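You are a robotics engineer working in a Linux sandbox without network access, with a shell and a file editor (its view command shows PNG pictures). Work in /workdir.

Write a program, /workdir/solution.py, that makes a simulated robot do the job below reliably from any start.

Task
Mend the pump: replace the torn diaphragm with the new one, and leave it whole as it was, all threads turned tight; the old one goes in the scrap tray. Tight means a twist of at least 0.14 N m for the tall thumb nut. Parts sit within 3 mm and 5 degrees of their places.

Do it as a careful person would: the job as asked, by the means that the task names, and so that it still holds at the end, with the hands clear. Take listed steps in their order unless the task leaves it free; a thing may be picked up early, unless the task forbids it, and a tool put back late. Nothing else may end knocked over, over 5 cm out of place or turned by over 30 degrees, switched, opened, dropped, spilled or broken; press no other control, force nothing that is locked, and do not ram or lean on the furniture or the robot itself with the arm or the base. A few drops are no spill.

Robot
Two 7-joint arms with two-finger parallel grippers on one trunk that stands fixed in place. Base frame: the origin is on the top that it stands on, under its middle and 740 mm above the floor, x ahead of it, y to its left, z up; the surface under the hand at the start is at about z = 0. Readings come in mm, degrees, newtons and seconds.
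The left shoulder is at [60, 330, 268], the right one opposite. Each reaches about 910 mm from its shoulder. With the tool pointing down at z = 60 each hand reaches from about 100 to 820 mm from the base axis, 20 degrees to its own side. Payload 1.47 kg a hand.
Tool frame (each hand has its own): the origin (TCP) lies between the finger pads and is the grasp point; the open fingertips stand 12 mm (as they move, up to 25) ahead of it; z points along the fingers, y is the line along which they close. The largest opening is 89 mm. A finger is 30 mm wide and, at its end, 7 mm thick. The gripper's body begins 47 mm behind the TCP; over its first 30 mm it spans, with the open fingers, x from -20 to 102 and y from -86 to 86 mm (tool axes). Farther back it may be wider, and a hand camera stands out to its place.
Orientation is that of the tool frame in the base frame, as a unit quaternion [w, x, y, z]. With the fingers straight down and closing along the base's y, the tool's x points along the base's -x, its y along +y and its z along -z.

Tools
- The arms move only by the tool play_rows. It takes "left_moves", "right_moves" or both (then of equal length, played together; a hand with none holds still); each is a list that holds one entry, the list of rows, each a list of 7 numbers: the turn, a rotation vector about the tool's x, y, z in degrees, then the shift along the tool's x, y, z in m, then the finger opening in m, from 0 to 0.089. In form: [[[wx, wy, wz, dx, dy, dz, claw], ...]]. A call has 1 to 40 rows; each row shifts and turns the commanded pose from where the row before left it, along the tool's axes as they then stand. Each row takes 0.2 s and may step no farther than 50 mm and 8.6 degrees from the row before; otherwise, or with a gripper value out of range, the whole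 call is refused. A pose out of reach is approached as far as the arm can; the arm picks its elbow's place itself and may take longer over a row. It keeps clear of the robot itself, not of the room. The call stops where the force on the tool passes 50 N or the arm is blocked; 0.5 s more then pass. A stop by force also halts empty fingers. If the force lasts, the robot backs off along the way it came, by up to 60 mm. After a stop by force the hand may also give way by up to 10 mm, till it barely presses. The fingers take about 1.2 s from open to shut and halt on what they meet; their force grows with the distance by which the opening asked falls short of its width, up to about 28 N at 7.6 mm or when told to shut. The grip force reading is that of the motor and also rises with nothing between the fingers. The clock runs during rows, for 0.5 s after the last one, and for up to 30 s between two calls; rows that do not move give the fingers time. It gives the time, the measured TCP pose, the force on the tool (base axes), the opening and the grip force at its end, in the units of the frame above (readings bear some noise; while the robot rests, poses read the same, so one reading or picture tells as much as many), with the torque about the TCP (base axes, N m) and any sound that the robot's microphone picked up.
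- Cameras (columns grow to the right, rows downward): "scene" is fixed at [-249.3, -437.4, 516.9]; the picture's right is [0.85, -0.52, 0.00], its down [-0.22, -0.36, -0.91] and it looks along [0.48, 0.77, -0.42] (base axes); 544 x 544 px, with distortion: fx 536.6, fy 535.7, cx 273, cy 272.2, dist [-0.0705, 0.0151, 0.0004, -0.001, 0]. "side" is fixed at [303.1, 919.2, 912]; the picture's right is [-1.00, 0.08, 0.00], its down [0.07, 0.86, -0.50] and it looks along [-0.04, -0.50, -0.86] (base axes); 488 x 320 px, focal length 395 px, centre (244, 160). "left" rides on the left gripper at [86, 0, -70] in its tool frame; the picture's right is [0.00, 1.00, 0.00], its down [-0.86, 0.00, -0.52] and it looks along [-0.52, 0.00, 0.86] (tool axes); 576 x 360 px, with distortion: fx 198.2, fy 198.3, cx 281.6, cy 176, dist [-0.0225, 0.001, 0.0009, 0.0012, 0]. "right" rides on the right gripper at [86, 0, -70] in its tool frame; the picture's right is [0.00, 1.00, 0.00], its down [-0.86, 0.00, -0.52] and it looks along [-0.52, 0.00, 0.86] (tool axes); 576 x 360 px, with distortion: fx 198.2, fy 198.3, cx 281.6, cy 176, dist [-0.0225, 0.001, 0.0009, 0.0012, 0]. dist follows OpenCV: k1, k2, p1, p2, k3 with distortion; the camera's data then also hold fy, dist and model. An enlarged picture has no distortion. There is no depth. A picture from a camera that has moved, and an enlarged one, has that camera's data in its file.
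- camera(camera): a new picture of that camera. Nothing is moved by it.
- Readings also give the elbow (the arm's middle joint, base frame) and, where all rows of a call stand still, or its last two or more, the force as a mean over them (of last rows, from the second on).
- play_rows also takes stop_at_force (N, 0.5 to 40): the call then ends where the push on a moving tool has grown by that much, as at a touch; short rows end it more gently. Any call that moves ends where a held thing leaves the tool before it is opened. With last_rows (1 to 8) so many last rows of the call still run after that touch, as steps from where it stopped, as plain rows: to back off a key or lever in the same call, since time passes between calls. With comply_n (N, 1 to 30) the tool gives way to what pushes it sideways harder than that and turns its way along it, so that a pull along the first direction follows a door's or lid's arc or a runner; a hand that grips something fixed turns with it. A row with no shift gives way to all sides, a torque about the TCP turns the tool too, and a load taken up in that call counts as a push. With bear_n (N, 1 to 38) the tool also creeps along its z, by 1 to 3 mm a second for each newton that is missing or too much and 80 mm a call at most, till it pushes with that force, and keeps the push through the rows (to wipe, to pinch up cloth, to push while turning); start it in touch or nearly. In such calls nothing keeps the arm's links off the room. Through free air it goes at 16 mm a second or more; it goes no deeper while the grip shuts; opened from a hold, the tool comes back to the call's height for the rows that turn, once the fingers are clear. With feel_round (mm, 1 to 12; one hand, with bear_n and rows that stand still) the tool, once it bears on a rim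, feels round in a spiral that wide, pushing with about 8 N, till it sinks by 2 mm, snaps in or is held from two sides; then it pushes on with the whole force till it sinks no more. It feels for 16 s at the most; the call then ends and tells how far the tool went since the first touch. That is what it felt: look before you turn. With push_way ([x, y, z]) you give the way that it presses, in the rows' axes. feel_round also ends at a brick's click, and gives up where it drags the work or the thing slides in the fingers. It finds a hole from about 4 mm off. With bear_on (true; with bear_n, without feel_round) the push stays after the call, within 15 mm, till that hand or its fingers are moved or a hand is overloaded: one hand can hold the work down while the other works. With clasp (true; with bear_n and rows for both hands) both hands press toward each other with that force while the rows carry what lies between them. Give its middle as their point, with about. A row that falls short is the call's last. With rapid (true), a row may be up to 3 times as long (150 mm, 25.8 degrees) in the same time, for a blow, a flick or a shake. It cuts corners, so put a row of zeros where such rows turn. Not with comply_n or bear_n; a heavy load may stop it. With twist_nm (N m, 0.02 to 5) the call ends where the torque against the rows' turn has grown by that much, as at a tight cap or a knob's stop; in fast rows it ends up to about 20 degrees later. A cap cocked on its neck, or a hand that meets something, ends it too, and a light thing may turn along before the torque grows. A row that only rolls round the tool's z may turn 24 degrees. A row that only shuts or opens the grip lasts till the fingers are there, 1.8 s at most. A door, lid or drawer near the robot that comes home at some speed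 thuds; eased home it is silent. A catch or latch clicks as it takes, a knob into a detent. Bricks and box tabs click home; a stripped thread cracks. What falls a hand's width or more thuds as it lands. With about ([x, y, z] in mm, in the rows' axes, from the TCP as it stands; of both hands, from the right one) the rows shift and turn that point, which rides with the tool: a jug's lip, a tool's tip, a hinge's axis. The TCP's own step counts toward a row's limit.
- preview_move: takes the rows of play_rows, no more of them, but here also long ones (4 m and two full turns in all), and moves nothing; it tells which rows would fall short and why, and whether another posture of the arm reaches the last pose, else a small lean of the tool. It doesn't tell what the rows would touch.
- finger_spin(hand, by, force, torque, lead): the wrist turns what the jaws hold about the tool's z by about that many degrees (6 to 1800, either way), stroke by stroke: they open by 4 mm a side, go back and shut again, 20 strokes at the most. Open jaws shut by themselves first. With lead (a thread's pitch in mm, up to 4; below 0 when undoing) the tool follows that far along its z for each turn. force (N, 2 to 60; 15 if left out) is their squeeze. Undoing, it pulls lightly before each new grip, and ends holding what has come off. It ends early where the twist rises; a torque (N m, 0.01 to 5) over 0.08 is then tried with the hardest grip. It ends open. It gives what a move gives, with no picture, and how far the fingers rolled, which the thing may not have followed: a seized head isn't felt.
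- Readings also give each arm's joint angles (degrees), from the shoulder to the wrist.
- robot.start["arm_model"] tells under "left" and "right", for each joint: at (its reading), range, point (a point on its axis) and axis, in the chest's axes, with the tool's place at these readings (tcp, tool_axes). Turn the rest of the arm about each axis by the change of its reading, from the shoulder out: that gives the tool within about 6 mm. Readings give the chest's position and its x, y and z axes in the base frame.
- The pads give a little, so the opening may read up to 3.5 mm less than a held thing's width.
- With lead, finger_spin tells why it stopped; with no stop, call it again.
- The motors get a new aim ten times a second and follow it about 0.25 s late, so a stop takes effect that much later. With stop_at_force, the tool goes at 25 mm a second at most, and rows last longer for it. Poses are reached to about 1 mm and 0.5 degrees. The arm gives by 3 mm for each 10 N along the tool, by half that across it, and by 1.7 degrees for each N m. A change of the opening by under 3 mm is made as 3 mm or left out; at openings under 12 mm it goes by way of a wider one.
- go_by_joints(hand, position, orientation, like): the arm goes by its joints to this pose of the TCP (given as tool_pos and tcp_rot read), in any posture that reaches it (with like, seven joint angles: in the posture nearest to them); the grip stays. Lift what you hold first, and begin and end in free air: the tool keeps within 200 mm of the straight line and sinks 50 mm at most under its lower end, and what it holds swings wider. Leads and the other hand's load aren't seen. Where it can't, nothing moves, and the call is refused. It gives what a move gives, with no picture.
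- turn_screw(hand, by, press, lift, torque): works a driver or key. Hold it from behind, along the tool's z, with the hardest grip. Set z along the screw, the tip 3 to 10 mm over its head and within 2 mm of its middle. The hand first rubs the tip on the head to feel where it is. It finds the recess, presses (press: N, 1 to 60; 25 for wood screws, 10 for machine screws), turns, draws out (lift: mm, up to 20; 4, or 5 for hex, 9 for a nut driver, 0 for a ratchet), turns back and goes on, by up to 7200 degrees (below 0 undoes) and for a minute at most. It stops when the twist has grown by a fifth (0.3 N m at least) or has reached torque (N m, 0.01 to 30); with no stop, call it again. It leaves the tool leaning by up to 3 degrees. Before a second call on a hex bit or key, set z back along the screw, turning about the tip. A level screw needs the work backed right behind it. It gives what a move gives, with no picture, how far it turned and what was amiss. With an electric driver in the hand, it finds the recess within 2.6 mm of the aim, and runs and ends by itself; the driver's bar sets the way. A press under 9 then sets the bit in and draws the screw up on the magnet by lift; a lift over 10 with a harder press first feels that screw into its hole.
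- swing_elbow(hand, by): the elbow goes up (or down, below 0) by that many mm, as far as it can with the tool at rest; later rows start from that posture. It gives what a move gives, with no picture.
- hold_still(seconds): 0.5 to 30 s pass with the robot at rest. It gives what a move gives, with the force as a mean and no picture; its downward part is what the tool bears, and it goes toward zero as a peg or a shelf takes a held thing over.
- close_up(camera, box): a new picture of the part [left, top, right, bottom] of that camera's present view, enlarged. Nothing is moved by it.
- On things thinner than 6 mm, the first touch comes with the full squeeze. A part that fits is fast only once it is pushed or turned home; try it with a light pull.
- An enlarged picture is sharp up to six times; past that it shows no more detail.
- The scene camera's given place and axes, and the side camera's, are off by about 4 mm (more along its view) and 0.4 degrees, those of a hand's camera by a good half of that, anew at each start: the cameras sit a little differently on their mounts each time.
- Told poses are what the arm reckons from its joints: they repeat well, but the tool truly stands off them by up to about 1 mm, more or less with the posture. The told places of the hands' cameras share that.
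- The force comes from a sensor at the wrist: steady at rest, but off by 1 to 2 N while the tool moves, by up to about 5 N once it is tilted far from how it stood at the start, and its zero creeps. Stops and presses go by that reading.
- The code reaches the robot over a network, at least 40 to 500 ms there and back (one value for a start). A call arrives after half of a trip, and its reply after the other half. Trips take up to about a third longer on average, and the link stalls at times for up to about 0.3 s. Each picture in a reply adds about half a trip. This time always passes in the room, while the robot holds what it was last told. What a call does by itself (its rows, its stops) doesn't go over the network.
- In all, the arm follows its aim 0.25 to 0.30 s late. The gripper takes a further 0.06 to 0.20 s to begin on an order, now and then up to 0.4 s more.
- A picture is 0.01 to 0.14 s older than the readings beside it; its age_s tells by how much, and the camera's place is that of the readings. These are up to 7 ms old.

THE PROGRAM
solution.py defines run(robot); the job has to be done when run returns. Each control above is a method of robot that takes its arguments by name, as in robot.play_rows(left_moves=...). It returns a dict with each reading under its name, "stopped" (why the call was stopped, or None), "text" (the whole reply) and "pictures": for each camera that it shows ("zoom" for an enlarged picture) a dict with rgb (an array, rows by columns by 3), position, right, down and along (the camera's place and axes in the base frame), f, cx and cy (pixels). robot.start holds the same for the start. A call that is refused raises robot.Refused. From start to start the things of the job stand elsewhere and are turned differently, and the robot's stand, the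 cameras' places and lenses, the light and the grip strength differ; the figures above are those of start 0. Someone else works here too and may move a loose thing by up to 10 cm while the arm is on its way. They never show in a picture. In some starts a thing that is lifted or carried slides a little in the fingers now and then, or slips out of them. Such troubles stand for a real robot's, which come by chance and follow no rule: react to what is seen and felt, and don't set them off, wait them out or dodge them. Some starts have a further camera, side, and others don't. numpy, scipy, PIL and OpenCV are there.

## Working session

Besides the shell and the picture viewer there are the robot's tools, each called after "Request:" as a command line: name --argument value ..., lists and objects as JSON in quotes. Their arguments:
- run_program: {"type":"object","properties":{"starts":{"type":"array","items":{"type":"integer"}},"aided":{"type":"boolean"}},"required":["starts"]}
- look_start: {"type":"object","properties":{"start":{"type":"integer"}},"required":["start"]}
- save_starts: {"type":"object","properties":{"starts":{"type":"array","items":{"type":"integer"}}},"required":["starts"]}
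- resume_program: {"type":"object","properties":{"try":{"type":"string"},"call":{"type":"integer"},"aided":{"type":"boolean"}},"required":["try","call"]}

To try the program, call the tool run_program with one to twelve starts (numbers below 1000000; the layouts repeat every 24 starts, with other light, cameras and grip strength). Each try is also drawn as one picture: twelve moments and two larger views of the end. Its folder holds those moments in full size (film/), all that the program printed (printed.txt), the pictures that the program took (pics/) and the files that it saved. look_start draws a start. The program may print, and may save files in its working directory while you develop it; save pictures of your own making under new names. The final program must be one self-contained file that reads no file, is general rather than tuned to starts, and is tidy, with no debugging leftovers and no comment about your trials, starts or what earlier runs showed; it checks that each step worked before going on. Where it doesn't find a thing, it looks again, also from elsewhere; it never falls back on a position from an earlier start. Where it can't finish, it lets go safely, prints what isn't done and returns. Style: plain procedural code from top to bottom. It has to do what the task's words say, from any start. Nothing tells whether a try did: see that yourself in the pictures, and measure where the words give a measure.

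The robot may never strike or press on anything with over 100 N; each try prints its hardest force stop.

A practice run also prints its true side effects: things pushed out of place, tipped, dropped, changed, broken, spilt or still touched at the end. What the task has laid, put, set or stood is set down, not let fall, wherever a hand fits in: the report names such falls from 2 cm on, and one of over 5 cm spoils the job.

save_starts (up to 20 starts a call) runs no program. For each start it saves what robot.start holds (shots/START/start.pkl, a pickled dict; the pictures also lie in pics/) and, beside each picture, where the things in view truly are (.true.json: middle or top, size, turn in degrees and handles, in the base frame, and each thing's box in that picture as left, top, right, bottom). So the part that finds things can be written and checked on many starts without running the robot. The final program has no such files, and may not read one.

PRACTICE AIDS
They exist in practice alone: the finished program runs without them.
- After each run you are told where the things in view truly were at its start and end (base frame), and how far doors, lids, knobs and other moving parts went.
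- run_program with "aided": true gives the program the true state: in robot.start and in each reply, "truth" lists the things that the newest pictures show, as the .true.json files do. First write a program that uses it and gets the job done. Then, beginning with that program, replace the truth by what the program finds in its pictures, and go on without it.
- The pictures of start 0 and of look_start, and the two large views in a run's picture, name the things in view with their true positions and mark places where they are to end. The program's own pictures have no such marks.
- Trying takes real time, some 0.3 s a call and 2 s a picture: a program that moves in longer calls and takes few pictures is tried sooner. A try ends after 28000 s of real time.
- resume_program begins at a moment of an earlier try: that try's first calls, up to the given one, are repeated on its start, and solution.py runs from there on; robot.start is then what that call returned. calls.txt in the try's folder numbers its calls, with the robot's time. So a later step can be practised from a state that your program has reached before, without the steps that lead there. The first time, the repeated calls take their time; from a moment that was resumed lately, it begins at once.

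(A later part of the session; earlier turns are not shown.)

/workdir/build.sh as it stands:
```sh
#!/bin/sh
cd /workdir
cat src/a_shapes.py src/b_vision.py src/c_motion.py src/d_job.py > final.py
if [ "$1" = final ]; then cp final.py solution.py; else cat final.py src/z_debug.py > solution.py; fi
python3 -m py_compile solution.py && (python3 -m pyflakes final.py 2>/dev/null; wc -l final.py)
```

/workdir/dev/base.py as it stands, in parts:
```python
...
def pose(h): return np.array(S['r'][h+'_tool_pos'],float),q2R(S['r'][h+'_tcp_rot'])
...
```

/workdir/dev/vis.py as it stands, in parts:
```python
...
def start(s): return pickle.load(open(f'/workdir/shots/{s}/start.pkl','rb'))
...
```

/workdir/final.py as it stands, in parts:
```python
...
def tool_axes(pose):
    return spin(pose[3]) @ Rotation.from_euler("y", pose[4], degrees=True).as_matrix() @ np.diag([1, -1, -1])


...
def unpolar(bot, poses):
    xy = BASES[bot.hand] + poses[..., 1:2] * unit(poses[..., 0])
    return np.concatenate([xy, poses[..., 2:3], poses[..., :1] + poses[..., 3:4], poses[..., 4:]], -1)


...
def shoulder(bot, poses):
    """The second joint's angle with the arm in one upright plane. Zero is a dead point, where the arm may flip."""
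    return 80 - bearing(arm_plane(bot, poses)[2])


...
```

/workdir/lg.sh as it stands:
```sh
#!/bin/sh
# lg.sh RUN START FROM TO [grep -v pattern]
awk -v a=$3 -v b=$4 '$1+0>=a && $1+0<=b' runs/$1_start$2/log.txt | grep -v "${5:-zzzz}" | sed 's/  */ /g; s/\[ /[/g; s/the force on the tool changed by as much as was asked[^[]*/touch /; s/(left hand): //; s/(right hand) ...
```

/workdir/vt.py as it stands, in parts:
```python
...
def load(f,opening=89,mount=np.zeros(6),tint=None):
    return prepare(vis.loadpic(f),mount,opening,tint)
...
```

```bash
cd /workdir; ./lg.sh 054 3354 595 660 | head -30 | cut -c1-200; echo; ./lg.sh 054 3358 248 575 "pic call" | head -60 | cut -c1-170
```

```text
 599.4 STRAIGHT 24 -> [38. -57. 5. 162. -2. 86. -28.] j2 -62 flat -57 longest 3.6 at [-37. 165. 205. -32. 12.]
 606.4 STRAIGHT 29 -> [88. -50. 17. 174. 9. 66. -29.] j2 -53 flat -48 longest 2.9 at [-96. 165. 106. -25. 12.]
 608.8 STRAIGHT 38 -> [91. -2. 38. 139. -4. 54. -17.] j2 -2 flat -2 longest 0 at [-127. 357. 106. -22. 12.]
 610.9 approach <(96, 5)> 55 <(96,)> False -> [-184.7 16.67 50.55 210. 12. ] cpu3.1
 611.7 STRAIGHT 106 -> [23. -17. 106. 131. 14. 56. -32.] j2 -17 flat 5 longest 0.2 at [-128. 398. 106. -22. 12.]
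 611.7 pic call 301 at [-185. 16.9 106. ] roll -22 elb -83
 611.7 locate [-180.38 19.17 0. 120. ] 12 0 -> ([-171.12 23.37 -0.12 120. ], 0.49) 
 611.7 locate [-180.38 19.17 18. 120. ] 12 0 -> ([-180.49 19.22 18.14 120. ], 0.75) 
 615.1 lower [-184.81 16.73 50.55 210. 12. ] 5 -> 50.20 
 617.9 pick_up -> True cpu3.3
 617.9 > insert
 618.7 STRAIGHT 112 -> [17. -21. 112. 132. 19. 53. -36.] j2 -21 flat 8 longest 0.1 at [-128. 397. 80. -22. 12.]
 626.4 STRAIGHT 102 -> [123. 3. 7. 139. -6. 50. -16.] j2 -14 flat 3 longest 28.3 at [-128. 367. 79. -22. 12.]
 636.3 approach <(3, 5)> 71.50 [21.02 218.93 262.98] -> [195.93 238.84 133. 315.65 12. ] cpu3.9
 636.3 pic call 321 at [196.6 239.2 204.1] roll -11 elb 117 TRUTH [('new diaph', [194.0, 242.0, 179.0], -34.0, 0)]
 636.3 refine [192.36 242.33 0.44 225.65] -> ([192.2 242.05 0.16 225.56], 0.71) 
 641.4 STOP row 18 touch [196.7 238.5 136.7] F [0. -0.7 -0.8] T 0.0 w 14.8
 641.4 lower [195.76 238.55 129.72 315.56 12. ] 4 -> 136.70 
 648.7 STOP row 2 it sank and bears again, or is held from two sides; the comm [194.4 243.1 134.2] F [-0.2 -1.1 -0.4] T 0.04 w 14.8
 651.4 insert -> None cpu4.0
 651.4 put_on -> None cpu7.3
 651.4 > put_on valve plate
 651.4 > pick_up valve plate
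 658.4 STRAIGHT -38 -> [-1. -19. -3. 139. 5. 69. 32.] j2 -24 flat -19 longest 3.8 at [1. 328. 204. 38. 10.]

 248.2 refine [204. 78. 0. 0.] -> ([204.54 78.58 0. 0. ], 0.89) 
 248.2 locate_nut [204. 78. 0. -195.26] 12 -> ([204.54 78.58 0. 0. ], 0.88, 0) 
 248.2 park -> None 
 248.2 take_off -> None cpu1.9
 248.2 > take_off second nut
 248.2 > unscrew second nut
 255.2 approach <(21, 5)> 24 <(21,)> False -> [170.06 244.26 180.91 -37.92 12. ] 
 255.2 refine [155.49 207.87 0.41 223.19] -> ([155.06 207.14 0.61 222.93], 0.80) 
 259.2 lower [169.79 243.47 181.11 -38.24 12. ] 5 -> 181.40 
 262.4 straddle second nut 1 -> (112, -56.00) 
 439.1 TURNED 6.84 dev 0.9 J [60. -68. -6. 168. -12. 90. -35.]
 442.6 unscrew -> None 
 442.6 > pick_up second nut
 447.7 approach <(6, 5)> 30 [158.34 208.39 259.2 193.58 143.76 94.64] False -> [170.04 238.49 175.17 272.93 12. ] 
 447.7 refine [155.06 207.14 0.61 222.93] -> ([155.67 206.84 0.58 222.77], 0.81) 
 452.2 lower [170.74 238.15 175.13 272.77 12. ] 5 -> 175.60 
 455.5 lower [170.74 238.15 184.13 272.77 12. ] 5 -> 184.40 
 457.2 pick_up -> True 
 457.2 > park
 461.2 LOST second nut [136.4 104.8 174.1]
 461.2 STOP row 11 the held thing left the tool; the commanded pose is now the [136.4 104.8 174.1] F [0.1 0.7 0.4] T 0.02 w 0.0
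 461.2 HEARD heard: thud stopped in row 11 (left hand
 461.2 approach <(1000, 5)> 30 -> None 
 461.2 park -> None 
 461.2 > look_for second nut
 464.5 approach -> [148.73 246.23 230.58 280. 0. ] 
 464.5 locate [170.5 243.13 147.58 222.77] 4 0 -> ([171.78 241.9 147.67 222.77], -0.01) 
 464.5 locate_nut [155.67 206.84 141.58 222.77] 45 -> ([188.67 247.84 141.58 130. ], 0.44, 76) 
 464.5 see_on_pump second nut -> False 
 471.0 approach -> [118.09 193.16 230.58 20. 0. ] 
 471.0 locate [170.5 243.13 147.58 222.77] 4 0 -> ([173.7 237.72 147.53 222.77], 0.19) 
 471.0 locate_nut [155.67 206.84 141.58 222.77] 45 -> ([210.67 220.84 141.58 220. ], 0.48, 76) 
 471.0 see_on_pump second nut -> False 
 476.2 STRAIGHT 23 -> [64. -75. 2. 164. 2. 91. 84.] j2 -84 flat -74 longest 5.6 at [-67. 149. 231. 87. 0.]
 484.0 approach -> [195.67 206.84 230.58 180. 0. ] 
 484.0 locate [170.5 243.13 147.58 222.77] 4 0 -> ([178.47 248.64 147.66 222.77], 0.53) 
 484.0 see_on_pump second nut -> True 
 484.0 look_for -> True cpu2.7
 484.0 > pick_up second nut
 490.2 STRAIGHT -37 -> [49. -64. -5. 161. -4. 84. -132.] j2 -97 flat -64 longest 23.7 at [-42. 184. 231. -138. -0.]
 495.4 approach <(6, 5)> 30 [150.66 200.59 251.27 201.58 151.64 102.39] False -> [178.71 243.66 175.13 272.77 12. ] 
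 498.1 STRAIGHT 22 -> [42. -65. 5. 164. -3. 89. -44.] j2 -71 flat -64 longest 3.5 at [-36. 146. 205. -51. 12.]
 498.1 refine [155.67 206.84 0.58 222.77] -> ([155.81 206.85 0.58 222.83], 0.70) 
 502.6 lower [178.81 243.7 175.13 272.83 12. ] 5 -> 175.70 
 507.9 pick_up -> False 
 507.9 > look_for second nut
 510.8 approach -> [162.75 246.25 230.58 260. 0. ] 
 510.8 locate [170.6 243.16 147.58 222.83] 4 0 -> ([168.13 241.97 147.53 222.83], -0.05) 
 510.8 locate_nut [155.81 206.85 141.58 222.83] 45 -> ([188.81 251.85 141.58 140. ], 0.38, 76) 
 510.8 see_on_pump second nut -> False 
 517.5 approach -> [115.81 206.85 230.58 0. 0. ] 
 517.5 locate [170.6 243.16 147.58 222.83] 4 0 -> ([170.42 238.39 147.61 222.83], 0.14) 
 517.5 locate_nut [155.81 206.85 141.58 222.83] 45 -> ([168.81 205.85 141.58 310. ], 0.36, 76) 
 517.5 see_on_pump second nut -> False 
 522.5 STRAIGHT 22 -> [62. -79. 2. 165. 2. 94. 63.] j2 -87 flat -79 longest 5.0 at [-66. 135. 231. 66. -0.]
 527.3 approach -> [162.75 167.46 230.58 100. 0. ] 
 527.3 locate [170.6 243.16 147.58 222.83] 4 0 -> ([171.85 244.75 147.41 222.83], 0.14) 
 527.3 locate_nut [155.81 206.85 141.58 222.83] 45 -> ([185.81 259.85 141.58 130. ], 0.44, 76) 
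 527.3 see_on_pump second nut -> False 
 532.1 STRAIGHT 22 -> [54. -62. 3. 160. 2. 82. 155.] j2 -67 flat -62 longest 3.6 at [-58. 192. 231. 157. -0.]
```

```bash
cd /workdir; cat > t18.py <<'EOF'
import pickle,glob,numpy as np
from scipy.spatial.transform import Rotation as R
from scipy.optimize import least_squares
exec(open('final.py').read())
m=pickle.load(open(sorted(glob.glob('shots/*/start.pkl'))[0],'rb'))['arm_model']['left']
def fk(q):
    Rm,t=np.eye(3),np.zeros(3)
    for a,p,d in zip(m['axis'],m['point'],q-np.array(m['at'])):
        r=R.from_rotvec(np.array(a)/np.linalg.norm(a)*d,degrees=True).as_matrix(); p=np.array(p)
        t=t+Rm@(p-r@p); Rm=Rm@r
    return Rm@m['tcp']+t+[0,0,268], Rm@np.array(m['tool_axes']).T
def ik(pose,like,fix=None):
    def f(q):
        p,a=fk(q); e=[*(p-pose[:3]),*(10*R.from_matrix(a.T@tool_axes(pose)).as_rotvec(degrees=True)),*(0.02*(q-like))]
        return np.array(e+([5*(q[1]-fix)] if fix is not None else []))
    return least_squares(f,like).x
bot=SimpleNamespace(hand='left')
for pol,j2,sg in (([-42,184,231,-138,0],-97,-1),([-37,219,249,-104,0],-84,-1),([-21,174,249,-119,0],-97,-1),([-71,292,81,-49,0],-40,1),([-36,146,205,-51,12],-75,1)):
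    pol=np.array(pol,float); pose=unpolar(bot,pol); up=shoulder(bot,pose)
    q=ik(pose,np.array([-pol[0],up,0,155,0,80,pol[3]]))
    for j in np.linspace(q[1]-1,j2,12): q=ik(pose,q+[0,0,sg*2,0,0,0,0],j)
    print(pol,q.round())
    for n in sorted({int(abs(q[2])/20)+1, int(max(abs(q[2]),2*abs(q[1]-up))/20)+1, int(max(abs(q[2]),3*abs(q[1]-up))/20)+1}):
        now=q.copy(); dev=[]
        for left in range(n,0,-1):
            flat=np.array([-pol[0],up,0,now[3],0,now[5],pol[3]]); new=ik(pose,now+(flat-now)/left)
            d=fk((now+new)/2)[0]-pose[:3]; dev.append((round(np.linalg.norm(d)),round(d[2]))); now=new
        print('   steps',n,'(deviation, dz)',dev)
EOF
python3 t18.py
```

```text
[ -42.  184.  231. -138.    0.] [122. -97. -37. 155. -42. 116. -75.]
   steps 2 (deviation, dz) [(10, 7), (12, 9)]
   steps 4 (deviation, dz) [(2, 1), (3, 2), (3, 2), (3, 2)]
   steps 5 (deviation, dz) [(1, 1), (2, 1), (2, 1), (2, 2), (2, 2)]
[ -37.  219.  249. -104.    0.] [111. -84. -39. 150. -41. 107. -49.]
   steps 2 (deviation, dz) [(10, 8), (11, 9)]
   steps 3 (deviation, dz) [(4, 3), (5, 4), (5, 4)]
   steps 5 (deviation, dz) [(1, 1), (2, 1), (2, 2), (2, 2), (2, 1)]
[ -21.  174.  249. -119.    0.] [104. -97. -33. 153. -38. 119. -53.]
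   steps 2 (deviation, dz) [(9, 6), (12, 8)]
   steps 4 (deviation, dz) [(2, 1), (3, 2), (3, 2), (3, 2)]
   steps 5 (deviation, dz) [(1, 1), (2, 1), (2, 1), (2, 1), (2, 1)]
[-71. 292.  81. -49.   0.] [ 11. -40.  67. 160.  50.  51. -85.]
   steps 4 (deviation, dz) [(3, 3), (2, 2), (2, 2), (1, 1)]
[-36. 146. 205. -51.  12.] [  8. -75.  29. 164.  17.  93. -71.]
   steps 2 (deviation, dz) [(1, 1), (1, 1)]
```

```bash
cd /workdir; grep -h "held_offset" runs/054_*/log.txt | sed 's/  */ /g; s/\[ /[/' | awk '{z=$6<0?-$6:$6; if (z>3.5) print}'; ./build.sh final; md5sum solution.py final.py; cp solution.py solution_055.py; rm -rf src_v10; cp -r src src_v10; awk 'length>120' solution.py | wc -l; grep -n "_log\|truth\|open(\|pickle" solution.py | head; diff solution_042.py solution.py
```

```text
 637.1 held_offset -> [-0.31 -0.36 -5.33 3.78 0. ] 
 861.0 held_offset -> [0.69 -0.4 -5.53 0. 0. ] 
 687.2 held_offset -> [-0.12 -0.18 -11.97 0. 0. ] 
 941.6 held_offset -> [0.59 0. -10.48 0. 0. ] 
1607 final.py
9efa4cf40681c8894a8c3daf7c04056d  solution.py
9efa4cf40681c8894a8c3daf7c04056d  final.py
0
477a478
> DEAD_POINT = 5
530c531
< def rows_through(bot, poses):
---
> def rows_through(bot, poses, most_turn=8.4):
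533a535
>         turn /= max(np.linalg.norm(turn) / most_turn, 1)
591c593
<     flat = now * [0, 1, 0, 1, 0, 1, 0] + side * np.array([-goal[0], 0, 0, 0, 0, 0, goal[3]])
---
>     flat = np.array([-side * goal[0], shoulder(bot, pose), 0, now[3], 0, now[5], side * goal[3]])
602,603c604,610
<     """Rows let the elbow drift to the side and stops blur the aim: set both right, with the tool in its place."""
<     pose, drift = polar_here(bot), abs(reading(bot, "joint angles")[2])
---
>     """Rows let the elbow drift to the side and stops blur the aim: set both right, with the tool in its place.
> 
>     An arm that has flipped to its mirror image is left so: away from the dead point, undoing that swings the hand.
>     """
>     pose, joints, upright = polar_here(bot), reading(bot, "joint angles"), shoulder(bot, here(bot))
>     drift = abs(joints[2])
>     mirrored = drift > 60 and abs(upright) > DEAD_POINT and upright * joints[1] < 0
605,606c612,613
<     for left in range(int(drift / 20) + amiss, 0, -1):
<         by_joints(bot, pose, 1 / left)
---
>     for share in [0] if mirrored else 1 / np.arange(int(drift / 20) + amiss, 0, -1):
>         by_joints(bot, pose, share)
612c619,620
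<     text = call(bot, "preview_move", **{f"{bot.hand}_moves": [rows_through(bot, np.array(poses)[picks])]})["text"]
---
>     rows = rows_through(bot, np.array(poses)[picks], 180)
>     text = call(bot, "preview_move", **{f"{bot.hand}_moves": [rows]})["text"]
668,669c676,677
< def forearm(bot, poses):
<     """Points from the elbow to the wrist of an arm in one upright plane, and whether its joints allow that."""
---
> def arm_plane(bot, poses):
>     """For an arm in one upright plane: its bearing, the hand's tilt in it, and elbow and wrist from the shoulder."""
676a685,690
>     return bearing(flange), tilt, elbow, wrist
> 
> 
> def forearm(bot, poses):
>     """Points from the elbow to the wrist of an arm in one upright plane, and whether its joints allow that."""
>     outward, tilt, elbow, wrist = arm_plane(bot, poses)
678,679c692,693
<     outward = unit(bearing(flange))[..., None, :]
<     points = np.concatenate([BASES[bot.hand] + arm[..., :1] * outward, arm[..., 1:] + 268], -1)
---
>     points = np.concatenate([BASES[bot.hand] + arm[..., :1] * unit(outward)[..., None, :], arm[..., 1:] + 268], -1)
>     stretch = np.linalg.norm(wrist, axis=-1)
682a697,701
> def shoulder(bot, poses):
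>     """The second joint's angle with the arm in one upright plane. Zero is a dead point, where the arm may flip."""
>     return 80 - bearing(arm_plane(bot, poses)[2])
> 
> 
777,780c796,809
< def draw_in(bot):
<     """If the trunk keeps the elbow swung aside, bring the hand a little nearer to its base. Gives whether it did."""
<     inward = unpolar(bot, polar_here(bot) - [0, 45, 0, 0, 0])
<     return abs(reading(bot, "joint angles")[2]) > 40 and clearance(bot, inward) > 0 and not move(bot, inward, 15)
---
> def next_halt(bot, poses):
>     """How many poses to pass before the elbow is set right: at the dead point, and every 45 degrees round the base."""
>     track = np.array([here(bot), *poses])
>     swing, lean = np.abs(polar(bot, track)[:, 0] - polar_here(bot)[0]), shoulder(bot, track)
>     count = np.sum(swing[1:] <= swing[-1] / np.ceil(swing[-1] / 45) + 4) if swing[-1] > 45 else len(poses)
>     past = np.flatnonzero(lean * np.sign(lean[0]) < 3.5) if abs(lean[0]) > DEAD_POINT else []
>     return min([count, *past])
> 
> 
> def sidestep(bot):
>     """If the elbow stays swung aside, shift the hand a little toward the dead point. Gives whether it did."""
>     step = 45 if shoulder(bot, here(bot)) < -DEAD_POINT else -45
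>     pose = unpolar(bot, polar_here(bot) + [0, step, 0, 0, 0])
>     return abs(reading(bot, "joint angles")[2]) > 40 and clearance(bot, pose) > 0 and not move(bot, pose, 15)
784c813
<     """Go toward a pose over a goal: as far as the arm's posture allows, and no more than 45 degrees round the base.
---
>     """Go toward a pose over a goal, up to the next halt and as far as the arm's posture allows.
792,793c821
<         swing = np.abs(polar(bot, np.array([here(bot), *poses]))[1:, 0] - polar_here(bot)[0])
<         stretch = np.sum(swing <= swing[-1] / np.ceil(swing[-1] / 45) + 4) if poses and swing[-1] > 45 else len(poses)
---
>         stretch = next_halt(bot, poses)
808c836
<     return "held up" if draw_in(bot) else "no way"
---
>     return "held up" if sidestep(bot) else "no way"
1302a1331
>     A nut that has slid in the jaws isn't tried: one view doesn't tell a slide down from one aside.
1322,1324c1351,1354
<     goal = pump_grips(bot, name, seat, [yaw])[0]
<     if bot.held and "diaphragm" not in name:
<         goal -= held_offset(bot)
---
>     offset = held_offset(bot) if bot.held and "diaphragm" not in name else 0
>     if name in NUTS and np.linalg.norm(offset) > 4:
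>         return
>     goal = pump_grips(bot, name, seat, [yaw])[0] - offset
```

Request:
run_program --starts '[3360,3361,3362,3364,3366,3367,3368,3370,3372,3373,3376,3378]'

```text
start 3360: the program ran to its end; ended at 993 s after 483 calls; force stops 0; side effects: none; picture: runs/055_start3360/film.png
truly, at the start (base frame, mm): vacuum pump middle [319.0, 369.0, 78.0], turned 169.0 degrees; new diaphragm middle [-137.0, 89.0, 25.0], turned -129.0 degrees; valve plate middle [260.0, 380.0, 119.0], turned 169.0 degrees; pump head middle [253.0, 382.0, 139.0], turned 169.0 degrees; tall thumb nut middle [253.0, 342.0, 154.0], turned 169.0 degrees; tall thumb nut middle [298.0, 390.0, 154.0], turned 169.0 degrees; tall thumb nut middle [229.0, 403.0, 154.0], turned 169.0 degrees; scrap top [383.0, 601.0, 4.0], turned -113.0 degrees; pump leaflet middle [504.0, 170.0, 133.0], turned -138.0 degrees; scrap tray middle [383.0, 601.0, 13.0], turned -113.0 degrees
truly, at the end (base frame, mm): vacuum pump middle [318.0, 369.0, 78.0], turned 169.0 degrees; new diaphragm middle [258.0, 380.0, 107.0], turned 21.0 degrees; valve plate middle [259.0, 380.0, 119.0], turned 169.0 degrees; pump head middle [251.0, 382.0, 139.0], turned 169.0 degrees; tall thumb nut middle [251.0, 342.0, 154.0], turned 39.0 degrees; tall thumb nut middle [297.0, 390.0, 154.0], turned 0.0 degrees; tall thumb nut middle [227.0, 403.0, 154.0], turned -38.0 degrees; torn diaphragm middle [386.0, 603.0, 11.0], turned -174.0 degrees; scrap top [384.0, 601.0, 4.0], turned -113.0 degrees; pump leaflet middle [504.0, 170.0, 133.0], turned -138.0 degrees; scrap tray middle [384.0, 601.0, 13.0], turned -113.0 degrees
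The pump is mended and the torn diaphragm lies in the scrap tray.

start 3361: the program ran to its end; ended at 950 s after 511 calls; force stops 0; side effects: none; picture: runs/055_start3361/film.png
truly, at the start (base frame, mm): vacuum pump middle [178.0, 119.0, 78.0], turned -52.0 degrees; new diaphragm middle [85.0, -114.0, 25.0], turned -99.0 degrees; valve plate middle [215.0, 72.0, 119.0], turned -52.0 degrees; pump head middle [219.0, 66.0, 139.0], turned -52.0 degrees; tall thumb nut middle [246.0, 96.0, 154.0], turned -52.0 degrees; tall thumb nut middle [180.0, 90.0, 154.0], turned -52.0 degrees; tall thumb nut middle [223.0, 34.0, 154.0], turned -52.0 degrees; scrap top [108.0, 563.0, 4.0], turned -115.0 degrees; pump leaflet middle [456.0, 374.0, 133.0], turned -105.0 degrees; scrap tray middle [108.0, 563.0, 13.0], turned -115.0 degrees
truly, at the end (base frame, mm): vacuum pump middle [178.0, 119.0, 78.0], turned -52.0 degrees; new diaphragm middle [214.0, 73.0, 107.0], turned -73.0 degrees; valve plate middle [215.0, 72.0, 119.0], turned -52.0 degrees; pump head middle [220.0, 67.0, 139.0], turned -52.0 degrees; tall thumb nut middle [246.0, 96.0, 154.0], turned 178.0 degrees; tall thumb nut middle [180.0, 89.0, 154.0], turned 126.0 degrees; tall thumb nut middle [224.0, 34.0, 154.0], turned 101.0 degrees; torn diaphragm middle [109.0, 562.0, 11.0], turned 92.0 degrees; scrap top [108.0, 563.0, 4.0], turned -115.0 degrees; spares board middle [85.0, -114.0, 9.0], turned -99.0 degrees; pump leaflet middle [456.0, 374.0, 133.0], turned -105.0 degrees
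The pump is mended and the torn diaphragm lies in the scrap tray.

start 3362: the program ran to its end; ended at 1086 s after 513 calls; force stops 0; side effects: none; picture: runs/055_start3362/film.png
truly, at the start (base frame, mm): vacuum pump middle [233.0, 275.0, 78.0], turned 66.0 degrees; new diaphragm middle [283.0, 522.0, 25.0], turned 99.0 degrees; valve plate middle [257.0, 329.0, 119.0], turned 66.0 degrees; pump head middle [260.0, 336.0, 139.0], turned 66.0 degrees; tall thumb nut middle [222.0, 345.0, 154.0], turned 66.0 degrees; tall thumb nut middle [258.0, 290.0, 154.0], turned 66.0 degrees; tall thumb nut middle [287.0, 355.0, 154.0], turned 66.0 degrees; scrap top [302.0, -192.0, 4.0], turned 80.0 degrees; spares board middle [283.0, 522.0, 9.0], turned 99.0 degrees
truly, at the end (base frame, mm): vacuum pump middle [233.0, 275.0, 78.0], turned 66.0 degrees; new diaphragm middle [258.0, 329.0, 107.0], turned 46.0 degrees; valve plate middle [257.0, 329.0, 119.0], turned 66.0 degrees; pump head middle [261.0, 336.0, 139.0], turned 66.0 degrees; tall thumb nut middle [222.0, 345.0, 154.0], turned -122.0 degrees; tall thumb nut middle [258.0, 290.0, 154.0], turned -159.0 degrees; tall thumb nut middle [287.0, 355.0, 154.0], turned -110.0 degrees; torn diaphragm middle [303.0, -190.0, 11.0], turned 9.0 degrees; scrap top [302.0, -192.0, 4.0], turned 80.0 degrees; spares board middle [283.0, 522.0, 9.0], turned 99.0 degrees
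The pump is mended and the torn diaphragm lies in the scrap tray.

start 3364: the program ran to its end; ended at 946 s after 496 calls; force stops 0; side effects: none; picture: runs/055_start3364/film.png
truly, at the start (base frame, mm): vacuum pump middle [312.0, 360.0, 78.0], turned -84.0 degrees; new diaphragm middle [-132.0, 125.0, 25.0], turned -141.0 degrees; valve plate middle [318.0, 300.0, 119.0], turned -84.0 degrees; pump head middle [319.0, 293.0, 139.0], turned -84.0 degrees; tall thumb nut middle [357.0, 304.0, 154.0], turned -84.0 degrees; tall thumb nut middle [298.0, 333.0, 154.0], turned -84.0 degrees; tall thumb nut middle [306.0, 263.0, 154.0], turned -84.0 degrees; scrap top [434.0, 587.0, 4.0], turned -141.0 degrees; pump leaflet middle [501.0, 154.0, 133.0], turned -147.0 degrees; scrap tray middle [434.0, 587.0, 13.0], turned -141.0 degrees
truly, at the end (base frame, mm): vacuum pump middle [312.0, 359.0, 78.0], turned -84.0 degrees; new diaphragm middle [319.0, 299.0, 107.0], turned -54.0 degrees; valve plate middle [319.0, 299.0, 119.0], turned -84.0 degrees; pump head middle [318.0, 292.0, 139.0], turned -84.0 degrees; tall thumb nut middle [357.0, 304.0, 154.0], turned 36.0 degrees; tall thumb nut middle [298.0, 333.0, 154.0], turned 37.0 degrees; tall thumb nut middle [305.0, 263.0, 154.0], turned 164.0 degrees; torn diaphragm middle [432.0, 588.0, 11.0], turned -40.0 degrees; scrap top [434.0, 587.0, 4.0], turned -141.0 degrees; pump leaflet middle [501.0, 154.0, 133.0], turned -147.0 degrees
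The pump is mended and the torn diaphragm lies in the scrap tray.

start 3366: the program ran to its end; ended at 1151 s after 505 calls; force stops 0; side effects: none; picture: runs/055_start3366/film.png
truly, at the start (base frame, mm): vacuum pump middle [183.0, 165.0, 78.0], turned -107.0 degrees; new diaphragm middle [-127.0, 102.0, 25.0], turned -119.0 degrees; valve plate middle [166.0, 108.0, 119.0], turned -107.0 degrees; pump head middle [163.0, 101.0, 139.0], turned -107.0 degrees; tall thumb nut middle [203.0, 96.0, 154.0], turned -107.0 degrees; tall thumb nut middle [160.0, 146.0, 154.0], turned -107.0 degrees; tall thumb nut middle [139.0, 79.0, 154.0], turned -107.0 degrees; scrap top [385.0, 624.0, 4.0], turned -169.0 degrees; pump leaflet middle [447.0, 71.0, 133.0], turned -143.0 degrees; scrap tray middle [385.0, 624.0, 13.0], turned -169.0 degrees
truly, at the end (base frame, mm): vacuum pump middle [183.0, 165.0, 78.0], turned -107.0 degrees; new diaphragm middle [165.0, 107.0, 107.0], turned -47.0 degrees; valve plate middle [165.0, 107.0, 119.0], turned -106.0 degrees; pump head middle [163.0, 100.0, 139.0], turned -107.0 degrees; tall thumb nut middle [203.0, 96.0, 154.0], turned 130.0 degrees; tall thumb nut middle [160.0, 146.0, 154.0], turned 78.0 degrees; tall thumb nut middle [139.0, 79.0, 154.0], turned 11.0 degrees; torn diaphragm middle [384.0, 626.0, 11.0], turned -2.0 degrees; scrap top [385.0, 624.0, 4.0], turned -169.0 degrees; pump leaflet middle [447.0, 71.0, 133.0], turned -143.0 degrees; spares board middle [-127.0, 102.0, 9.0], turned -119.0 degrees
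The pump is mended and the torn diaphragm lies in the scrap tray.

start 3367: the program ran to its end; ended at 983 s after 508 calls; force stops 0; side effects: none; picture: runs/055_start3367/film.png
truly, at the start (base frame, mm): vacuum pump middle [200.0, -106.0, 78.0], turned 23.0 degrees; new diaphragm middle [252.0, 225.0, 25.0], turned 89.0 degrees; valve plate middle [255.0, -83.0, 119.0], turned 23.0 degrees; pump head middle [262.0, -80.0, 139.0], turned 23.0 degrees; tall thumb nut middle [240.0, -47.0, 154.0], turned 23.0 degrees; tall thumb nut middle [229.0, -112.0, 154.0], turned 23.0 degrees; tall thumb nut middle [294.0, -84.0, 154.0], turned 23.0 degrees; scrap top [291.0, -503.0, 4.0], turned 90.0 degrees; scrap tray middle [291.0, -503.0, 13.0], turned 90.0 degrees
truly, at the end (base frame, mm): vacuum pump middle [200.0, -107.0, 78.0], turned 23.0 degrees; new diaphragm middle [255.0, -83.0, 107.0], turned 77.0 degrees; valve plate middle [256.0, -83.0, 119.0], turned 23.0 degrees; pump head middle [263.0, -80.0, 139.0], turned 23.0 degrees; tall thumb nut middle [241.0, -48.0, 154.0], turned -178.0 degrees; tall thumb nut middle [229.0, -112.0, 154.0], turned -154.0 degrees; tall thumb nut middle [295.0, -85.0, 154.0], turned 138.0 degrees; torn diaphragm middle [289.0, -503.0, 11.0], turned -69.0 degrees; scrap top [291.0, -503.0, 4.0], turned 90.0 degrees
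The pump is mended and the torn diaphragm lies in the scrap tray.

start 3368: the program ran to its end; ended at 970 s after 491 calls; force stops 0; side effects: none; picture: runs/055_start3368/film.png
truly, at the start (base frame, mm): vacuum pump middle [132.0, 121.0, 78.0], turned -128.0 degrees; new diaphragm middle [-179.0, 63.0, 25.0], turned -143.0 degrees; valve plate middle [95.0, 74.0, 119.0], turned -128.0 degrees; pump head middle [90.0, 68.0, 139.0], turned -128.0 degrees; tall thumb nut middle [125.0, 50.0, 154.0], turned -128.0 degrees; tall thumb nut middle [104.0, 112.0, 154.0], turned -128.0 degrees; tall thumb nut middle [60.0, 57.0, 154.0], turned -128.0 degrees; scrap top [301.0, 567.0, 4.0], turned -152.0 degrees; pump leaflet middle [472.0, 106.0, 133.0], turned -120.0 degrees; scrap tray middle [301.0, 567.0, 13.0], turned -152.0 degrees
truly, at the end (base frame, mm): vacuum pump middle [132.0, 121.0, 78.0], turned -128.0 degrees; new diaphragm middle [94.0, 73.0, 107.0], turned -122.0 degrees; valve plate middle [95.0, 74.0, 119.0], turned -128.0 degrees; pump head middle [91.0, 68.0, 139.0], turned -128.0 degrees; tall thumb nut middle [126.0, 50.0, 154.0], turned 51.0 degrees; tall thumb nut middle [104.0, 112.0, 154.0], turned 2.0 degrees; tall thumb nut middle [60.0, 56.0, 154.0], turned -167.0 degrees; torn diaphragm middle [301.0, 568.0, 11.0], turned 1.0 degrees; scrap top [301.0, 567.0, 4.0], turned -152.0 degrees; spares board middle [-179.0, 63.0, 9.0], turned -143.0 degrees
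The pump is mended and the torn diaphragm lies in the scrap tray.

start 3370: the program ran to its end; ended at 1026 s after 520 calls; force stops 0; side effects: none; picture: runs/055_start3370/film.png
truly, at the start (base frame, mm): vacuum pump middle [221.0, 83.0, 78.0], turned -111.0 degrees; new diaphragm middle [78.0, -144.0, 25.0], turned -66.0 degrees; valve plate middle [199.0, 28.0, 119.0], turned -111.0 degrees; pump head middle [197.0, 21.0, 139.0], turned -111.0 degrees; tall thumb nut middle [236.0, 13.0, 154.0], turned -111.0 degrees; tall thumb nut middle [197.0, 66.0, 154.0], turned -111.0 degrees; tall thumb nut middle [171.0, 1.0, 154.0], turned -111.0 degrees; scrap top [10.0, 572.0, 4.0], turned -119.0 degrees; pump leaflet middle [477.0, 286.0, 133.0], turned -94.0 degrees
truly, at the end (base frame, mm): vacuum pump middle [221.0, 84.0, 78.0], turned -112.0 degrees; new diaphragm middle [200.0, 27.0, 107.0], turned -19.0 degrees; valve plate middle [199.0, 27.0, 119.0], turned -111.0 degrees; pump head middle [196.0, 21.0, 139.0], turned -111.0 degrees; tall thumb nut middle [236.0, 14.0, 154.0], turned 62.0 degrees; tall thumb nut middle [197.0, 67.0, 154.0], turned 52.0 degrees; tall thumb nut middle [171.0, 1.0, 154.0], turned 32.0 degrees; torn diaphragm middle [9.0, 574.0, 11.0], turned 55.0 degrees; scrap top [10.0, 572.0, 4.0], turned -119.0 degrees; spares board middle [78.0, -144.0, 9.0], turned -66.0 degrees; pump leaflet middle [477.0, 286.0, 133.0], turned -94.0 degrees
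The pump is mended and the torn diaphragm lies in the scrap tray.

start 3372: the program ran to its end; ended at 900 s after 478 calls; force stops 0; side effects: none; picture: runs/055_start3372/film.png
truly, at the start (base frame, mm): vacuum pump middle [320.0, 357.0, 78.0], turned -81.0 degrees; new diaphragm middle [-131.0, 109.0, 25.0], turned -137.0 degrees; valve plate middle [330.0, 298.0, 119.0], turned -81.0 degrees; pump head middle [331.0, 291.0, 139.0], turned -81.0 degrees; tall thumb nut middle [368.0, 304.0, 154.0], turned -81.0 degrees; tall thumb nut middle [308.0, 330.0, 154.0], turned -81.0 degrees; tall thumb nut middle [319.0, 261.0, 154.0], turned -81.0 degrees; scrap top [469.0, 595.0, 4.0], turned -149.0 degrees; pump leaflet middle [391.0, 56.0, 133.0], turned -138.0 degrees; scrap tray middle [469.0, 595.0, 13.0], turned -149.0 degrees
truly, at the end (base frame, mm): vacuum pump middle [320.0, 357.0, 78.0], turned -81.0 degrees; new diaphragm middle [328.0, 298.0, 107.0], turned -16.0 degrees; valve plate middle [329.0, 298.0, 119.0], turned -80.0 degrees; pump head middle [330.0, 290.0, 139.0], turned -81.0 degrees; tall thumb nut middle [368.0, 304.0, 154.0], turned 47.0 degrees; tall thumb nut middle [308.0, 330.0, 154.0], turned 86.0 degrees; tall thumb nut middle [319.0, 261.0, 154.0], turned 150.0 degrees; torn diaphragm middle [467.0, 598.0, 11.0], turned -42.0 degrees; scrap top [469.0, 595.0, 4.0], turned -149.0 degrees; pump leaflet middle [391.0, 56.0, 133.0], turned -138.0 degrees
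The pump is mended and the torn diaphragm lies in the scrap tray.

start 3373: the program ran to its end; ended at 941 s after 476 calls; force stops 0; side effects: none; picture: runs/055_start3373/film.png
truly, at the start (base frame, mm): vacuum pump middle [252.0, 364.0, 78.0], turned -72.0 degrees; new diaphragm middle [-133.0, 162.0, 25.0], turned -133.0 degrees; valve plate middle [271.0, 306.0, 119.0], turned -72.0 degrees; pump head middle [273.0, 299.0, 139.0], turned -72.0 degrees; tall thumb nut middle [308.0, 318.0, 154.0], turned -72.0 degrees; tall thumb nut middle [244.0, 335.0, 154.0], turned -72.0 degrees; tall thumb nut middle [265.0, 268.0, 154.0], turned -72.0 degrees; scrap top [446.0, 627.0, 4.0], turned -116.0 degrees; pump leaflet middle [466.0, 80.0, 133.0], turned -120.0 degrees; scrap tray middle [446.0, 627.0, 13.0], turned -116.0 degrees
truly, at the end (base frame, mm): vacuum pump middle [253.0, 363.0, 78.0], turned -73.0 degrees; new diaphragm middle [271.0, 305.0, 107.0], turned 10.0 degrees; valve plate middle [272.0, 305.0, 119.0], turned -72.0 degrees; pump head middle [273.0, 298.0, 139.0], turned -73.0 degrees; tall thumb nut middle [308.0, 317.0, 154.0], turned 124.0 degrees; tall thumb nut middle [245.0, 335.0, 154.0], turned 105.0 degrees; tall thumb nut middle [266.0, 267.0, 154.0], turned 101.0 degrees; torn diaphragm middle [446.0, 629.0, 11.0], turned -37.0 degrees; scrap top [446.0, 628.0, 4.0], turned -116.0 degrees; pump leaflet middle [466.0, 80.0, 133.0], turned -120.0 degrees
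The pump is mended and the torn diaphragm lies in the scrap tray.

start 3376: the program ran to its end; ended at 1204 s after 563 calls; force stops 0; side effects: none; picture: runs/055_start3376/film.png
truly, at the start (base frame, mm): vacuum pump middle [175.0, -153.0, 78.0], turned 106.0 degrees; new diaphragm middle [158.0, 155.0, 25.0], turned 108.0 degrees; valve plate middle [159.0, -95.0, 119.0], turned 106.0 degrees; pump head middle [157.0, -88.0, 139.0], turned 106.0 degrees; tall thumb nut middle [121.0, -105.0, 154.0], turned 106.0 degrees; tall thumb nut middle [184.0, -125.0, 154.0], turned 106.0 degrees; tall thumb nut middle [165.0, -56.0, 154.0], turned 106.0 degrees; scrap top [199.0, -583.0, 4.0], turned 92.0 degrees; scrap tray middle [199.0, -583.0, 13.0], turned 92.0 degrees; spares board middle [158.0, 155.0, 9.0], turned 108.0 degrees
truly, at the end (base frame, mm): vacuum pump middle [175.0, -153.0, 78.0], turned 106.0 degrees; new diaphragm middle [159.0, -96.0, 107.0], turned 89.0 degrees; valve plate middle [159.0, -95.0, 119.0], turned 106.0 degrees; pump head middle [156.0, -88.0, 139.0], turned 106.0 degrees; tall thumb nut middle [121.0, -106.0, 154.0], turned -122.0 degrees; tall thumb nut middle [184.0, -125.0, 154.0], turned -61.0 degrees; tall thumb nut middle [165.0, -57.0, 154.0], turned -163.0 degrees; torn diaphragm middle [197.0, -585.0, 11.0], turned -18.0 degrees; scrap top [199.0, -583.0, 4.0], turned 92.0 degrees; spares board middle [158.0, 155.0, 9.0], turned 108.0 degrees; pump leaflet middle [-219.0, -220.0, 133.0], turned 95.0 degrees
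The pump is mended and the torn diaphragm lies in the scrap tray.

start 3378: the program ran to its end; ended at 1177 s after 524 calls; force stops 0; side effects: none; picture: runs/055_start3378/film.png
truly, at the start (base frame, mm): vacuum pump middle [234.0, 285.0, 78.0], turned -135.0 degrees; new diaphragm middle [-181.0, 19.0, 25.0], turned -140.0 degrees; valve plate middle [192.0, 243.0, 119.0], turned -135.0 degrees; pump head middle [186.0, 238.0, 139.0], turned -135.0 degrees; tall thumb nut middle [219.0, 215.0, 154.0], turned -135.0 degrees; tall thumb nut middle [205.0, 279.0, 154.0], turned -135.0 degrees; tall thumb nut middle [155.0, 229.0, 154.0], turned -135.0 degrees; scrap top [279.0, 550.0, 4.0], turned -158.0 degrees; pump leaflet middle [378.0, 31.0, 133.0], turned -135.0 degrees; scrap tray middle [279.0, 550.0, 13.0], turned -158.0 degrees
truly, at the end (base frame, mm): vacuum pump middle [233.0, 286.0, 78.0], turned -135.0 degrees; new diaphragm middle [191.0, 244.0, 107.0], turned -42.0 degrees; valve plate middle [190.0, 243.0, 119.0], turned -135.0 degrees; pump head middle [185.0, 238.0, 139.0], turned -135.0 degrees; tall thumb nut middle [219.0, 216.0, 154.0], turned 63.0 degrees; tall thumb nut middle [204.0, 280.0, 154.0], turned 51.0 degrees; tall thumb nut middle [154.0, 230.0, 154.0], turned 128.0 degrees; torn diaphragm middle [279.0, 553.0, 11.0], turned -60.0 degrees; scrap top [279.0, 550.0, 4.0], turned -158.0 degrees; pump leaflet middle [378.0, 31.0, 133.0], turned -135.0 degrees; scrap tray middle [279.0, 550.0, 13.0], turned -158.0 degrees
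The pump is mended and the torn diaphragm lies in the scrap tray.
```

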